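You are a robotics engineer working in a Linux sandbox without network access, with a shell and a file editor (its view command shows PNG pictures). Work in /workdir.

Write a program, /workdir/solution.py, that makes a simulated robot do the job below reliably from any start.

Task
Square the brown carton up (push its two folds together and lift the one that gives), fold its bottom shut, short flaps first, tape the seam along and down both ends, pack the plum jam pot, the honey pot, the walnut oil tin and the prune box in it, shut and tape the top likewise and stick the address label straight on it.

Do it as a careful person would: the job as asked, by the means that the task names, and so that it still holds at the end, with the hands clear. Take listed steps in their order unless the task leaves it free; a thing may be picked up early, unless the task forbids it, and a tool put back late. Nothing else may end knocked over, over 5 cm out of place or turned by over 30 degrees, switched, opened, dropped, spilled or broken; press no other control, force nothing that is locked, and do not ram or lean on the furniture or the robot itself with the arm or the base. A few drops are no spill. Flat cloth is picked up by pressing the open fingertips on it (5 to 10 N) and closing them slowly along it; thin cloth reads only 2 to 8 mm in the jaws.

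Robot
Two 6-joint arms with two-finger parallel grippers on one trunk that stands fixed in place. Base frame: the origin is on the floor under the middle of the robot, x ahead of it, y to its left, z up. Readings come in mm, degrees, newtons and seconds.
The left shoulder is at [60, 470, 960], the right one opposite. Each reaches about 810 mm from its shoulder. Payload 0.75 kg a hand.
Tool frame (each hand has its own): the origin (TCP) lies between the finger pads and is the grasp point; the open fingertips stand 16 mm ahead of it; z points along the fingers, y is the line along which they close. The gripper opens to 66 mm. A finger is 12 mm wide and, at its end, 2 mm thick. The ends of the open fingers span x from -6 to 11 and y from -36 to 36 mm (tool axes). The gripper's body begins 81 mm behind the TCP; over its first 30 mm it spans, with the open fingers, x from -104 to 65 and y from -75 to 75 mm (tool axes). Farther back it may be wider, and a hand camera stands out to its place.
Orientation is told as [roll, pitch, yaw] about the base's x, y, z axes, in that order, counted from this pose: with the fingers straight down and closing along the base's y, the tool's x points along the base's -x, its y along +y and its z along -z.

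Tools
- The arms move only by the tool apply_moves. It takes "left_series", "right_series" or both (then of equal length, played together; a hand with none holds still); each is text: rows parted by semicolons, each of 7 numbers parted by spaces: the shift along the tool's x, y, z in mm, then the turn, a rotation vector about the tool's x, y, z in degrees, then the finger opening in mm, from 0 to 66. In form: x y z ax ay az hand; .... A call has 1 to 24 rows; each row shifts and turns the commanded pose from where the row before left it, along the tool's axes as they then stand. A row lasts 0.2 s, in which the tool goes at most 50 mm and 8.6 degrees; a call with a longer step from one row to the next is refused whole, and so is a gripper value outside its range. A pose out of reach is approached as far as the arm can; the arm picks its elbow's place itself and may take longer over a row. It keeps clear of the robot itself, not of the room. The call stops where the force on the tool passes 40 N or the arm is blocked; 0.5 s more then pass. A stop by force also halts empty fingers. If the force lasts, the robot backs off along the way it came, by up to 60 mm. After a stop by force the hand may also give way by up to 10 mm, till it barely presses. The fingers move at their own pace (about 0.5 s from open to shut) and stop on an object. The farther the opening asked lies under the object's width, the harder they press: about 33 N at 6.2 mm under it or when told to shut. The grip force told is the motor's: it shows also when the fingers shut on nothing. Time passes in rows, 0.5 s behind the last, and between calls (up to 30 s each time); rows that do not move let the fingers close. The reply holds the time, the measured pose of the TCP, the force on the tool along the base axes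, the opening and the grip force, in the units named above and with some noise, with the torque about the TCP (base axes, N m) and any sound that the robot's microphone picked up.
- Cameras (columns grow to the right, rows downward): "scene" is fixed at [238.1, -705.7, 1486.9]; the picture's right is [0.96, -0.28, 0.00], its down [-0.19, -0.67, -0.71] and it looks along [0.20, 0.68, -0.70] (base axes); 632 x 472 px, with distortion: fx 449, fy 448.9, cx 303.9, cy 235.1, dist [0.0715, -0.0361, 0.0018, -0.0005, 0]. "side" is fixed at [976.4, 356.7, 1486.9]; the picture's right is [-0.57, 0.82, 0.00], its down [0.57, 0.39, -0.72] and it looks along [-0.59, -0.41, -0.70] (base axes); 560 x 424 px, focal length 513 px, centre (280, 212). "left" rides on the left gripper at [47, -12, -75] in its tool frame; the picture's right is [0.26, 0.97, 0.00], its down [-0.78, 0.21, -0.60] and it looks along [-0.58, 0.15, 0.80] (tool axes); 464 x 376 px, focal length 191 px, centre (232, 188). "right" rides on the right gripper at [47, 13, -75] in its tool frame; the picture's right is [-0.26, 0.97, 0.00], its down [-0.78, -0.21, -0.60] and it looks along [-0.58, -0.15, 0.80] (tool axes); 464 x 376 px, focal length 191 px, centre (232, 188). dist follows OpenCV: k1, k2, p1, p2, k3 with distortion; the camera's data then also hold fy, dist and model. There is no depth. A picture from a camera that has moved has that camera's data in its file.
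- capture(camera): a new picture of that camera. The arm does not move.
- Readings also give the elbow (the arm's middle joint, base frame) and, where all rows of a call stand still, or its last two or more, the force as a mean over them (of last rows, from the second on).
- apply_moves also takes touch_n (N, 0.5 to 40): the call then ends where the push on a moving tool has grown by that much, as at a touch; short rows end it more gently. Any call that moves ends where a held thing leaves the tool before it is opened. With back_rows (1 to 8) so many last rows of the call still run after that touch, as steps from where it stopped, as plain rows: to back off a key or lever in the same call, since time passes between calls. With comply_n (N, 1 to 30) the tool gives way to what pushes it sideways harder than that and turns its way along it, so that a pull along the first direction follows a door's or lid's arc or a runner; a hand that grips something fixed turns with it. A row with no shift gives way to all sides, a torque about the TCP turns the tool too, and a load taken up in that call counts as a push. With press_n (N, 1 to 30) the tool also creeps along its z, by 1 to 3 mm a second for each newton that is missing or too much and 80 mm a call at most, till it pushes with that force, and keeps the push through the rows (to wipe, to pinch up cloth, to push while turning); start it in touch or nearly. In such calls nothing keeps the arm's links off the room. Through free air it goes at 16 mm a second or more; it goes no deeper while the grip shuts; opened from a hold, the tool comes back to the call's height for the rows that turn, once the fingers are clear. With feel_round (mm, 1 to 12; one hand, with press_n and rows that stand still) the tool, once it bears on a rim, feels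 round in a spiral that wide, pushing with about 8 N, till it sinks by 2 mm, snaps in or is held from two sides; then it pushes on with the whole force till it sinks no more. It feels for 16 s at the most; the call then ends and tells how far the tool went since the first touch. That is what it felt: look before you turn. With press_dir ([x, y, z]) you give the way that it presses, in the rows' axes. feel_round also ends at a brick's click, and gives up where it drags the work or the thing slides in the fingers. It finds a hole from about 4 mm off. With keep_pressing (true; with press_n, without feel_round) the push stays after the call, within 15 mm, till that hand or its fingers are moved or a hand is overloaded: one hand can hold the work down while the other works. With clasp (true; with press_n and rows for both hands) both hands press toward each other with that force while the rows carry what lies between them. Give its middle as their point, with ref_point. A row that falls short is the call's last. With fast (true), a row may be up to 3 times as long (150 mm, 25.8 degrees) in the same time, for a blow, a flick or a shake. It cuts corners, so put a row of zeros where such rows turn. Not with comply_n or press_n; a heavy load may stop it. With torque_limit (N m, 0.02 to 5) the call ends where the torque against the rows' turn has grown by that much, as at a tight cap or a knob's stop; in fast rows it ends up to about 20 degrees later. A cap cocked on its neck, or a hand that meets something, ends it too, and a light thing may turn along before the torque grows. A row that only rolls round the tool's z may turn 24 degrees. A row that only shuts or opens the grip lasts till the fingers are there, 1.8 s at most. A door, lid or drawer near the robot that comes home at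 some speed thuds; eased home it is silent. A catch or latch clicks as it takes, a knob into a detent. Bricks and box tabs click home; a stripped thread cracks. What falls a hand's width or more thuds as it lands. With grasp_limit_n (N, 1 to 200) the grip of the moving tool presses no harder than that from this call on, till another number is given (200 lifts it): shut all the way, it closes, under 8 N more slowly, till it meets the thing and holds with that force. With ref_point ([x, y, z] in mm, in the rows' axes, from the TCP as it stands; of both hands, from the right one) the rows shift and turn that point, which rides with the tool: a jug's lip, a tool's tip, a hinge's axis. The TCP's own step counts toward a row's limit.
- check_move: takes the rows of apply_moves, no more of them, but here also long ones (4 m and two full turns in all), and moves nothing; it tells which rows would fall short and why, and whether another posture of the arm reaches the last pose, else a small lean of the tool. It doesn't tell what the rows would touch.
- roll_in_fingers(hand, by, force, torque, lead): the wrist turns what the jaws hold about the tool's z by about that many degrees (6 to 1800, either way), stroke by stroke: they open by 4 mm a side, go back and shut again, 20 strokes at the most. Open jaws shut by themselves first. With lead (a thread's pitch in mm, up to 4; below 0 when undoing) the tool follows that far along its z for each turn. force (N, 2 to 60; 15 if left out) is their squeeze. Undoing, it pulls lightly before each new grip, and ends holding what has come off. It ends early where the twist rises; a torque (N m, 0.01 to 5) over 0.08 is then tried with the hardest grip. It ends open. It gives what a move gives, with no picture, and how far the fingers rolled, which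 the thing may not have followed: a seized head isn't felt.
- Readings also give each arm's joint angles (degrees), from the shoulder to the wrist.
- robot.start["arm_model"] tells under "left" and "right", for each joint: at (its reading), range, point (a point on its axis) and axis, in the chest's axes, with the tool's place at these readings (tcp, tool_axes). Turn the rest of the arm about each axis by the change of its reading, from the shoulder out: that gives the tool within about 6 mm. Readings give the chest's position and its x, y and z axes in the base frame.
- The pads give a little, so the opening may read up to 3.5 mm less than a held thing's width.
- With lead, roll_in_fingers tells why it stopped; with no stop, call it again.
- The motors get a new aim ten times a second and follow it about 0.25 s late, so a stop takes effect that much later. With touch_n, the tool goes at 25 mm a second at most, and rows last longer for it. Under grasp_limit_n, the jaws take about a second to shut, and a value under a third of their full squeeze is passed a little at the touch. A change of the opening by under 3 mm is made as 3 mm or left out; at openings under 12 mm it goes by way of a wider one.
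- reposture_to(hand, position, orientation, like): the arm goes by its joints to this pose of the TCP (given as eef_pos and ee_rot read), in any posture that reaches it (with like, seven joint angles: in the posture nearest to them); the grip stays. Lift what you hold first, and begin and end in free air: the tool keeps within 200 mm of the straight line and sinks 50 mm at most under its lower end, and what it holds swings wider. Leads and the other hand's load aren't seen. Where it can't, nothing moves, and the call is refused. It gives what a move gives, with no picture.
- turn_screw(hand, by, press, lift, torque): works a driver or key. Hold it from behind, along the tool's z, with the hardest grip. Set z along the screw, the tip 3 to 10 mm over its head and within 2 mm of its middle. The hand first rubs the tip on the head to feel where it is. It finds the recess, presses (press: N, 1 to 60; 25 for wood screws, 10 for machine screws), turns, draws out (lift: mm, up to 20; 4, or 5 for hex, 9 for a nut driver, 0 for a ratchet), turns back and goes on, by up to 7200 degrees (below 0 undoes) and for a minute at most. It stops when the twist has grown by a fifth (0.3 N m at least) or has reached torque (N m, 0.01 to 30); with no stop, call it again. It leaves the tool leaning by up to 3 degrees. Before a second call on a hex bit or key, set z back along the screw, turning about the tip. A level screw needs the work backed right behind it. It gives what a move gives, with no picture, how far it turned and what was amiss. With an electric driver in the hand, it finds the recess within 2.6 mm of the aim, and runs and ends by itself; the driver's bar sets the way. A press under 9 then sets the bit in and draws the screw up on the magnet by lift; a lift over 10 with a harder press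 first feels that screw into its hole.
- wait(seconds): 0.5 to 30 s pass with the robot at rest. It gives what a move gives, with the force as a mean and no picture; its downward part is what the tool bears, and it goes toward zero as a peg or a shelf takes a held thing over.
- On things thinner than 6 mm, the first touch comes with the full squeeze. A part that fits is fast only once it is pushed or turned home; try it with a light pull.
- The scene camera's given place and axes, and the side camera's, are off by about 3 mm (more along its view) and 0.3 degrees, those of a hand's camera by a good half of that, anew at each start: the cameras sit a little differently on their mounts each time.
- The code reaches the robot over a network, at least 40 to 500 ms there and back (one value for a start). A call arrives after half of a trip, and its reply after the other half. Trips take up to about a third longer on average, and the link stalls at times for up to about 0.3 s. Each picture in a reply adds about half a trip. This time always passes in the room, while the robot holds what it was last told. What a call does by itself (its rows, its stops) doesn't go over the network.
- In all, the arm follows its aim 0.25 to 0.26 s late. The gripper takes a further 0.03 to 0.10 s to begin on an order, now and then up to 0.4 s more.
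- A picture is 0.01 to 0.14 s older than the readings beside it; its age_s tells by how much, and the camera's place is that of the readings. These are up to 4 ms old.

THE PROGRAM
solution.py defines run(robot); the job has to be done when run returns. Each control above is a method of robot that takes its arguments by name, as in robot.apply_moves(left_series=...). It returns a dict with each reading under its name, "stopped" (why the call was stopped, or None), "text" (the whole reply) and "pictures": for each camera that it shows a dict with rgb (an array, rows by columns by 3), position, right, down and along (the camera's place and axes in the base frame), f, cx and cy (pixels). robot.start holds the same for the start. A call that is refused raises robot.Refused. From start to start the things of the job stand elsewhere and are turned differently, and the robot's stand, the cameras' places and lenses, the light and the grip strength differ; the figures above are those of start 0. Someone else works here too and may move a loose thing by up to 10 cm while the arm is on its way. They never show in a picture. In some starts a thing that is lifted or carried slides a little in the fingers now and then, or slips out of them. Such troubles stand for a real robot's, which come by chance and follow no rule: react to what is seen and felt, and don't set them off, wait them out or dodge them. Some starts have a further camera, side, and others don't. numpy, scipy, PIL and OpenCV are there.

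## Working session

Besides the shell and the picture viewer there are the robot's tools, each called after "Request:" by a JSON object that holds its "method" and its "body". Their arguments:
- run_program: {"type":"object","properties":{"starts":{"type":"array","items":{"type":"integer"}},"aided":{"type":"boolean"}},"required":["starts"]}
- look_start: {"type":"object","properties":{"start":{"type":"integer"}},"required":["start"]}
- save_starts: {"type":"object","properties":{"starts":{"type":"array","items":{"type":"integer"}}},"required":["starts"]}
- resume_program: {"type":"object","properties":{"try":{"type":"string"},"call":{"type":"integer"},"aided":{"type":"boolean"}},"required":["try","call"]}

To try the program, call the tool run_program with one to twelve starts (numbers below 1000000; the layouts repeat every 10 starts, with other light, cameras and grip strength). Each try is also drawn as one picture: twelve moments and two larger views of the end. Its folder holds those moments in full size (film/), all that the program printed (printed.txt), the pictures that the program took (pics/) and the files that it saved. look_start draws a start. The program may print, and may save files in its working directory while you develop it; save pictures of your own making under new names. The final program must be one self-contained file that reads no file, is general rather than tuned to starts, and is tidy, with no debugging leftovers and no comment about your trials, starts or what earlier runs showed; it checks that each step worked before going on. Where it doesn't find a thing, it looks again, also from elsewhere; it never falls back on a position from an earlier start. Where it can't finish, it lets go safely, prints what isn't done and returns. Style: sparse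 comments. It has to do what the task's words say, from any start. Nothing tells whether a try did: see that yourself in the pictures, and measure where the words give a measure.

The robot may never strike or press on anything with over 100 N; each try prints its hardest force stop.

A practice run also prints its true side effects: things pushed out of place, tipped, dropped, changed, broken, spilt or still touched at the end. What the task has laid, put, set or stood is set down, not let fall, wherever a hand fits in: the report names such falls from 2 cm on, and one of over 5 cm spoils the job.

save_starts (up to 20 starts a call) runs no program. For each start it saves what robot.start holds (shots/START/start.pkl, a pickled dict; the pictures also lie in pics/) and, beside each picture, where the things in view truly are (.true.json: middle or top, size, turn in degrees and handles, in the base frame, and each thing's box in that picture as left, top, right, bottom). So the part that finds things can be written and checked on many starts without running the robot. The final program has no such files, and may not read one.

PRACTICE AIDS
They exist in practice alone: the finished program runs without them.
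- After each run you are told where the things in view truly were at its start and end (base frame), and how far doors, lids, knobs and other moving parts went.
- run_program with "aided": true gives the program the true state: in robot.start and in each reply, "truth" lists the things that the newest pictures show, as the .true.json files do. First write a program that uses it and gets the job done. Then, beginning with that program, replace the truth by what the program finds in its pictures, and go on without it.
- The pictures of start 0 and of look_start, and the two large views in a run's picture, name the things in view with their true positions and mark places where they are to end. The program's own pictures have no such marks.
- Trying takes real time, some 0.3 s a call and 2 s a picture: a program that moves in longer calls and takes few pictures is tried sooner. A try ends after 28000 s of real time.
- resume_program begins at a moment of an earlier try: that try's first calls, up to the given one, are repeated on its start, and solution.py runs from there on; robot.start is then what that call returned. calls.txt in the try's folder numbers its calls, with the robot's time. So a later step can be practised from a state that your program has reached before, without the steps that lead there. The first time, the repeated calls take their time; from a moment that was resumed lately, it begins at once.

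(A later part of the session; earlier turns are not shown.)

View /workdir/tmp/a.png

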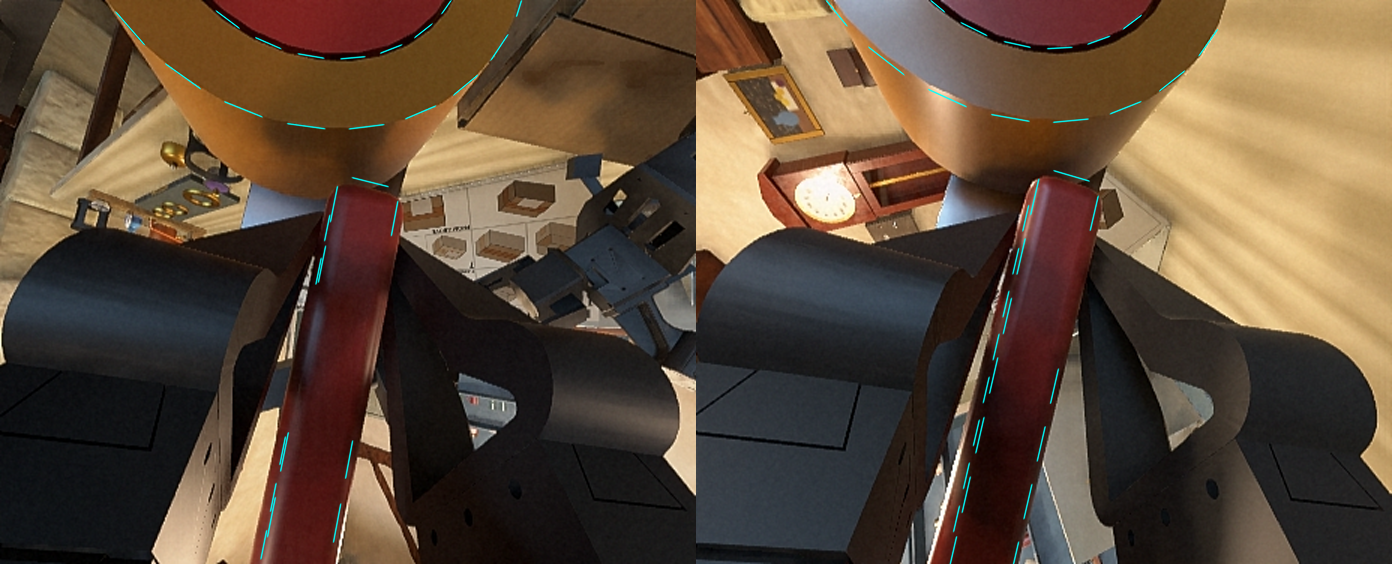

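```bash
cd /workdir; ls; wc -l src/*.py dev/*.py
```

```text
dev
old
pics
runs
shots
solution.py
src
start0
tmp
   130 src/a_geometry.py
   320 src/b_arm.py
   134 src/c_camera.py
   169 src/c_edges.py
    78 src/d_carton.py
    79 src/d_things.py
   101 src/e_travel.py
   141 src/f_sight.py
   165 src/g_square.py
   123 src/h_shut.py
    74 src/i_tape.py
    72 src/j_pack.py
    15 src/k_label.py
    43 dev/ba.py
    41 dev/ba2.py
    29 dev/ba3.py
   199 dev/base.py
    12 dev/crops.py
    46 dev/dry.py
   225 dev/load.py
    21 dev/mont.py
     6 dev/sub.py
     8 dev/tips.py
  2231 total
```

```bash
cd /workdir; cat src/a_geometry.py src/b_arm.py
```

```text
import itertools

import cv2
import numpy as np
from scipy import ndimage, sparse
from scipy.optimize import least_squares
from scipy.sparse.csgraph import dijkstra
from scipy.spatial.distance import cdist
from scipy.spatial.transform import Rotation

X, Y, Z = np.eye(3)
DOWN = np.diag([-1.0, 1.0, -1.0])


class Failure(Exception):
    """A step cannot be done."""


def require(condition, complaint):
    if not condition:
        raise Failure(complaint)


def vec(*values):
    return np.array(values, float)


def unit(v):
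    return np.asarray(v, float) / np.linalg.norm(v, axis=-1, keepdims=True)


def norm(v):
    return np.linalg.norm(v, axis=-1)


def sind(angle):
    return np.sin(np.radians(angle))


def cosd(angle):
    return np.cos(np.radians(angle))


def atand(y, x):
    return np.degrees(np.arctan2(y, x))


def wrap(angle, period=360.0):
    return (angle + period / 2) % period - period / 2


def rot_x(angle):
    c, s = cosd(angle), sind(angle)
    return np.array([[1, 0, 0], [0, c, -s], [0, s, c]])


def rot_y(angle):
    c, s = cosd(angle), sind(angle)
    return np.array([[c, 0, s], [0, 1, 0], [-s, 0, c]])


def rot_z(angle):
    c, s = cosd(angle), sind(angle)
    return np.array([[c, -s, 0], [s, c, 0], [0, 0, 1]])


def from_rotvec(degrees):
    return cv2.Rodrigues(np.radians(np.asarray(degrees, float)))[0]


def to_rotvec(matrix):
    return np.degrees(Rotation.from_matrix(matrix).as_rotvec())


def heading(azimuth, elevation=0.0):
    return vec(cosd(azimuth) * cosd(elevation), sind(azimuth) * cosd(elevation), sind(elevation))


def axes(z, x=None, y=None):
    """Rotation with the given z axis and its x (or y) axis as near as possible to the one given."""
    z = unit(z)
    y = unit(np.cross(z, x)) if y is None else unit(y - z * np.dot(y, z))
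    return np.column_stack([np.cross(y, z), y, z])


class Pose:
    def __init__(self, p=(0, 0, 0), R=np.eye(3)):
        self.p, self.R = np.array(p, float), np.array(R, float)

    def __matmul__(self, other):
        if isinstance(other, Pose):
            return Pose(self.p + self.R @ other.p, self.R @ other.R)
        return np.asarray(other, float) @ self.R.T + self.p

    def __add__(self, shift):
        return Pose(self.p + shift, self.R)

    def __sub__(self, shift):
        return Pose(self.p - shift, self.R)

    @property
    def inv(self):
        return Pose(-self.R.T @ self.p, self.R.T)

    @property
    def yaw(self):
        return atand(self.R[1, 0], self.R[0, 0])

    def ahead(self, distance):
        return self + distance * self.R[:, 2]

    def turned(self, rotvec, about):
        R = from_rotvec(rotvec)
        return Pose(about + R @ (self.p - about), R @ self.R)

    def toward(self, other, share):
        turn = to_rotvec(self.R.T @ other.R)
        return Pose(self.p + share * (other.p - self.p), self.R @ from_rotvec(share * turn))

    def gap(self, other):
        return norm(other.p - self.p), norm(to_rotvec(self.R.T @ other.R))

    @staticmethod
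    def small(six):
        return Pose(six[:3], from_rotvec(six[3:]))

    @staticmethod
    def placing(local, point, R):
        """The pose with rotation R that brings its point `local` to `point`."""
        return Pose(point - R @ np.asarray(local, float), R)
JOINTS = [0, 1, 3, 4, 5, 6]
TIP = vec(2.5, 0, 16)
OPEN = 66.0
STIFFNESS = vec(1.1, 4.6, 4.3, 0.8, 1.5, 0.15)  # N m per degree


def block(*spans, step=20):
    """Points spread through a box."""
    ticks = [np.linspace(low, high, int(np.ceil(abs(high - low) / step)) + 1) for low, high in spans]
    return np.stack(np.meshgrid(*ticks, indexing='ij'), -1).reshape(-1, 3)


PALM = [block((-25, 25), (-75, 75), (-105, -80), step=26), block((-40, 22), (-22, 22), (-200, -100), step=33),
        block((-106, -55), (-30, 30), (-140, -95), step=30), block((38, 64), (-24, 24), (-96, -70), step=26)]
FINGER = np.vstack([block((-5 - 25 * k, 9 + 21 * k), (5 * k, 2 + 24 * k), (z, z), step=30)
                    for z in np.arange(16, -66, -10) for k in [min(1, (16 - z) / 60)]])


def dense(poses, speed=20.0, turn=6.0):
    """The poses with more between them."""
    filled = [poses[0]]
    for start, goal in zip(poses, poses[1:]):
        steps = int((np.array(start.gap(goal)) / (speed, turn)).max()) + 1
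        filled += [start.toward(goal, k / steps) for k in range(1, steps + 1)]
    return filled


def fingers(grip):
    return [(FINGER + Y * grip / 2) * vec(1, side, 1) for side in (1, -1)]


def hand_points(grip):
    return np.vstack(PALM + fingers(grip))


class Arm:
    """Kinematics and state of one arm. Poses are true ones unless they are called nominal."""

    def __init__(self, name, model, chest):
        self.name = name
        points, joint_axes = np.array(model['point'])[JOINTS], np.array(model['axis'])[JOINTS]
        self.range = np.array(model['range'])[JOINTS]
        self.sign = np.sign(joint_axes[0, 2])
        self.shoulder = points[1] + chest
        at = np.array(model['at'])[JOINTS]
        self.upper = (rot_z(self.sign * at[0]) @ rot_y(at[1])).T @ (points[2] - points[1]) * vec(1, 0, 1)
        self.fore = norm(points[4] - points[2])
        self.hand = norm(model['tcp'] - points[4])
        self.offsets, self.base, self.mount = np.zeros(6), Pose(), Pose()
        self.grip, self.push, self.push_at, self.load = OPEN, np.zeros(3), TIP, np.zeros((0, 3))

    def links(self, q):
        """Nominal elbow, wrist and tool pose."""
        swing = rot_z(self.sign * q[0])
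        forearm = swing @ rot_y(q[1] + q[2])
        elbow = self.shoulder + swing @ rot_y(q[1]) @ self.upper
        wrist = elbow + self.fore * forearm[:, 2]
        R = forearm @ rot_z(self.sign * q[3]) @ rot_y(q[4]) @ rot_z(self.sign * q[5])
        return elbow, wrist, Pose(wrist + self.hand * R[:, 2], R)

    def nominal(self, q):
        return self.links(q)[2]

    def pose_at(self, q):
        return self.base @ self.nominal(q + self.offsets)

    def shell(self, q, grip):
        """Balls that stand for the hand and the arm's links: centres and radii."""
        elbow, wrist, tool = self.links(q + self.offsets)
        hand = tool @ np.vstack([hand_points(grip), self.load])
        links = np.vstack([np.linspace(self.shoulder, elbow, 8), np.linspace(elbow, wrist, 10)])
        return self.base @ np.vstack([hand, links]), np.r_[np.zeros(len(hand)), np.full(len(links), 40.0)]

    def bodies(self, hand_only=False):
        """Convex parts of the arm as it stands."""
        parts = [self.pose @ part for part in fingers(self.width)]
        if hand_only:
            return parts
        joints = self.base @ np.array([self.shoulder, *self.links(self.q + self.offsets)[:2]])
        ball = 38 * unit(block((-1, 1), (-1, 1), (-1, 1), step=0.7))
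        return parts + [self.pose @ part for part in PALM] + [np.vstack([a + ball, b + ball]) for a, b in zip(joints, joints[1:])]

    def nominal_solutions(self, pose):
        w = pose.p - self.hand * pose.R[:, 2] - self.shoulder
        upper, reach = norm(self.upper), norm(w)
        cosine = (reach ** 2 - upper ** 2 - self.fore ** 2) / (2 * upper * self.fore)
        if abs(cosine) > 1:
            return []
        bend, crook = np.degrees(np.arccos(cosine)), atand(self.upper[0], self.upper[2])
        swing = atand(w[1], w[0])
        q1 = atand(norm(w[:2]), w[2]) - atand(self.fore * sind(bend), upper + self.fore * cosine) - crook
        M = (rot_z(swing) @ rot_y(q1 + bend + crook)).T @ pose.R
        a, b, c = atand(M[1, 2], M[0, 2]), atand(norm(M[:2, 2]), M[2, 2]), atand(M[2, 1], -M[2, 0])
        s = self.sign
        return [vec(s * swing, q1, bend + crook, s * wrap(a + flip), -b if flip else b, s * wrap(c + flip))
                for flip in (0, 180)]

    def margin(self, q):
        """Degrees to the nearest joint limit or to the stretched elbow."""
        return min((q - self.range[:, 0]).min(), (self.range[:, 1] - q).min(), q[2] - 15)

    def solutions(self, pose):
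        found = [wrap(q - self.offsets) for q in self.nominal_solutions(self.base.inv @ pose)]
        return [q for q in found if self.margin(q) > 1]

    def joints_for(self, pose, near):
        return min(self.solutions(pose), key=lambda q: norm(q - near), default=None)

    def track(self, poses, q):
        """Joints along closely spaced poses, or None where the arm cannot follow them."""
        path = []
        for pose in poses:
            following = self.joints_for(pose, q)
            if following is None or np.abs(following - q).max() > 50:
                return None
            q = following
            path.append(q)
        return path

    def can_follow(self, route):
        poses = dense(route)
        return any(self.track(poses, q) for q in self.solutions(poses[0]))

    def read(self, reply):
        get = lambda key: reply[f'{self.name}_{key}']
        R = Rotation.from_euler('xyz', get('ee_rot'), degrees=True).as_matrix() @ DOWN
        self.reading = Pose(get('eef_pos'), R)
        self.q = np.array(get('joint angles'))[JOINTS]
        self.pose = self.pose_at(self.q)
        self.force = np.array(reply.get(f'{self.name}_mean force', get('contact_force')))
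        self.width = get('grip_width')

    def forget_aim(self):
        self.aim_q, self.sent = self.q.copy(), self.reading
        self.push, self.lag, self.slip = np.zeros(3), np.zeros(3), np.zeros(6)

    @property
    def aim(self):
        return self.pose_at(self.aim_q)

    def strain(self, q, push):
        """How far the soft joints must be aimed beyond q for the hand to push with this force."""
        if not push.any():
            return 0
        point = self.pose_at(q) @ self.push_at
        return vec(*[(self.pose_at(q + 0.1 * step) @ self.push_at - point) @ push for step in np.eye(6)]) / 1.745 / STIFFNESS

    def sag(self, q):
        """How far weight and friction leave the joints from their aim."""
        elbow, wrist, tool = self.links(q)
        outward = heading(self.sign * q[0])
        load = (0.55 * (elbow - self.shoulder) + 0.35 * (wrist - elbow) + 0.3 * (tool.p - wrist)) @ outward / 300
        friction = vec(0, 0.2 + 0.85 * abs(load), 0.42, 0.2, 0.2, 0.15)
        return vec(0, 1.7 * load - 0.45, 0.25, 0, 0, 0) - friction * self.slip

    def stairs(self, path):
        """The path with shoulder and elbow moving in turn where their friction would add up."""
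        steps, last = [], self.aim_q
        for goal, *rest in path:
            change = goal - last
            if change[1] * change[2] < 0 and min(last[2], goal[2]) < 62:
                parts = int(abs(change[2]) / 2) + 1
                ease = np.sign(change) * vec(0, 0.15, 0.15, 0, 0, 0)
                first, second = np.eye(6)[[1, 2] if change[1] < 0 else [2, 1]]
                for q in np.linspace(last, goal, parts + 1)[1:]:
                    steps += [(q - second * (change / parts + ease), *rest)] * 2 + [(q - first * ease, *rest)] * 2
            else:
                steps.append((goal, *rest))
            last = goal
        return steps

    def commands(self, steps):
        """Nominal poses and grips to command for these steps, after the present one."""
        commands, self.lag = [(self.sent, self.grip)], np.zeros(3)
        for q, self.grip, self.push in steps:
            self.slip = np.clip(self.slip + np.clip((q - self.aim_q) / 0.15, -1, 1), -1, 1)
            self.aim_q = q
            commands.append((self.nominal(q + self.strain(q, self.push) - self.sag(q)), self.grip))
        return commands

    def row(self, pose, grip):
        step = self.sent.inv @ pose
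        six = np.round(np.r_[step.p, to_rotvec(step.R)], 3)
        self.sent = self.sent @ Pose.small(six)
        return ' '.join(f'{value:.3f}' for value in (*six, grip))


class Body:
    """Both arms, with the motions that the job is made of."""

    def __init__(self, robot):
        self.robot = robot
        start = robot.start
        chest = np.round(start['chest position'])
        self.arms = [Arm(name, start['arm_model'][name], chest) for name in ('left', 'right')]
        self.left, self.right = self.arms
        for arm in self.arms:
            arm.read(start)
            arm.forget_aim()

    def call(self, control, **arguments):
        try:
            reply = getattr(self.robot, control)(**arguments)
        except self.robot.Refused as refusal:
            raise Failure(f'{control} was refused: {refusal}')
        if 'left_eef_pos' in reply:
            for arm in self.arms:
                arm.read(reply)
        return reply

    def play(self, paths, **options):
        """Runs paths {arm: [(joints, grip, push), ...]} of equal length. Returns False if something is in the way.

        Friction in a stretched arm can pass for a force, so a stopped path is taken up again while it makes headway."""
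        held = {arm: [(arm.aim_q, arm.grip, arm.push)] for arm in self.arms if arm not in paths}
        for attempt in range(5):
            if self.send({arm: arm.stairs(path) if attempt and held else path for arm, path in paths.items()}, **options):
                return True
            if held:
                self.send(held)
            done = min(np.argmin([norm(q - arm.q) for q, _, _ in path]) for arm, path in paths.items())
            if attempt and not done:
                break
            paths = {arm: path[done:] for arm, path in paths.items()}
        return False

    def send(self, paths, **options):
        commands = {arm: arm.commands(path) for arm, path in paths.items()}
        rows = {arm: [] for arm in paths}
        for legs in zip(*[zip(own, own[1:]) for own in commands.values()]):
            parts = int((np.array([start.gap(goal) for (start, _), (goal, _) in legs]) / (48, 8.3)).max()) + 1
            for arm, ((start, _), (goal, grip)) in zip(paths, legs):
                rows[arm] += [arm.row(start.toward(goal, k / parts), grip) for k in range(1, parts + 1)]
        for first in range(0, max(map(len, rows.values())), 24):
            series = {f'{arm.name}_series': '; '.join(own[first:first + 24]) for arm, own in rows.items()}
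            reply = self.call('apply_moves', **series, **options)
            if reply['stopped'] or 'out of reach' in reply['text']:
                for arm in self.arms:
                    arm.forget_aim()
                return False
        return True

    def follow(self, routes, speed=30.0, turn=6.0, rest=0, **options):
        """Straight moves of all arms in step through waypoints: poses, (pose, grip) or (pose, grip, push)."""
        routes = {arm: route if isinstance(route, list) else [route] for arm, route in routes.items()}
        paths = {arm: [(arm.aim_q, arm.grip, arm.push)] for arm in routes}
        for waypoints in zip(*routes.values()):
            legs, steps = {}, 1
            for arm, waypoint in zip(routes, waypoints):
                q, *held = paths[arm][-1]
                goal, *given = waypoint if isinstance(waypoint, tuple) else (waypoint,)
                grip, push = given + held[len(given):]
                legs[arm] = arm.pose_at(q), goal, grip, push
                distance, angle = arm.pose_at(q).gap(goal)
                steps = max(steps, int(np.ceil(max(distance / speed, angle / turn, norm(push - held[1]) / 2.5) - 1e-3)))
            shares = np.arange(1, steps + 1) / steps
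            for arm, (start, goal, grip, push) in legs.items():
                q, _, pushed = paths[arm][-1]
                path = arm.track([start.toward(goal, share) for share in shares], q)
                if path is None:
                    raise Failure(f'the {arm.name} hand cannot reach {np.round(goal.p)}')
                paths[arm] += [(q, grip, pushed + share * (push - pushed)) for q, share in zip(path, shares)]
        return self.play({arm: path[1:] + path[-1:] * rest for arm, path in paths.items()}, **options)

    def move(self, arm, route, **options):
        return self.follow({arm: route}, **options)

    def set_grip(self, arm, width, **options):
        return self.play({arm: [(arm.aim_q, width, arm.push)]}, **options)

    def press(self, pushes, **options):
        return self.follow({arm: (arm.aim, arm.grip, vec(*push)) for arm, push in pushes.items()}, **options)

    def lead(self, routes, limit=14.0, speed=8.0, free=None, **options):
        """Follows waypoints one call each, aiming ahead by as much as the hands have lagged.

        The first hand's lag along `free` is left alone."""
        routes = {arm: route if isinstance(route, list) else [route] for arm, route in routes.items()}
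        for waypoints in zip(*routes.values()):
            goals = {arm: each if isinstance(each, tuple) else (each,) for arm, each in zip(routes, waypoints)}
            lags = {arm: arm.lag for arm in routes}
            if not self.follow({arm: (goal + arm.lag, *rest) for arm, (goal, *rest) in goals.items()}, speed=speed, **options):
                return False
            for arm, (goal, *_) in goals.items():
                error = goal.p - arm.pose.p
                if free is not None and arm is next(iter(goals)):
                    error -= free * (error @ free)
                lag = lags[arm] + 0.7 * error
                arm.lag = lag * min(1, limit / max(norm(lag), 1e-6))
        return True

    def settle(self, goals, tolerance=1.5, tries=4, **options):
        """Goes to the goals and takes up what the soft joints leave."""
        for _ in range(tries):
            if not self.lead(goals, rest=1, **options):
                return False
            if all(norm(goal.p - arm.pose.p) < tolerance for arm, goal in goals.items()):
                break
        return True

    def swing(self, arm, goal):
        """Moves by the joints. Rows cannot take the wrist through its straight posture."""
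        start = arm.aim_q
        if start[4] * goal[4] < 0:
            before, after = (start + (goal - start) * np.clip((bend * np.sign(goal[4]) - start[4]) / (goal[4] - start[4]), 0, 1)
                             for bend in (-12, 12))
            if not (self.swing(arm, before) and self.reposture(arm, after)):
                return False
        steps = int(np.ceil(np.abs((goal - arm.aim_q) / (4, 4, 4, 6, 6, 7)).max() - 0.01))
        return self.play({arm: [(q, arm.grip, arm.push) for q in np.linspace(arm.aim_q, goal, steps + 1)[1:]]})

    def reposture(self, arm, q):
        goal = arm.nominal(q)
        angles = Rotation.from_matrix(goal.R @ DOWN).as_euler('xyz', degrees=True)
        reply = self.call('reposture_to', hand=arm.name, position=goal.p.tolist(), orientation=angles.tolist(),
                          like=np.insert(q, 2, 0).tolist())
        arm.aim_q, arm.sent = q, goal
        if reply['stopped']:
            arm.forget_aim()
        return not reply['stopped']
```

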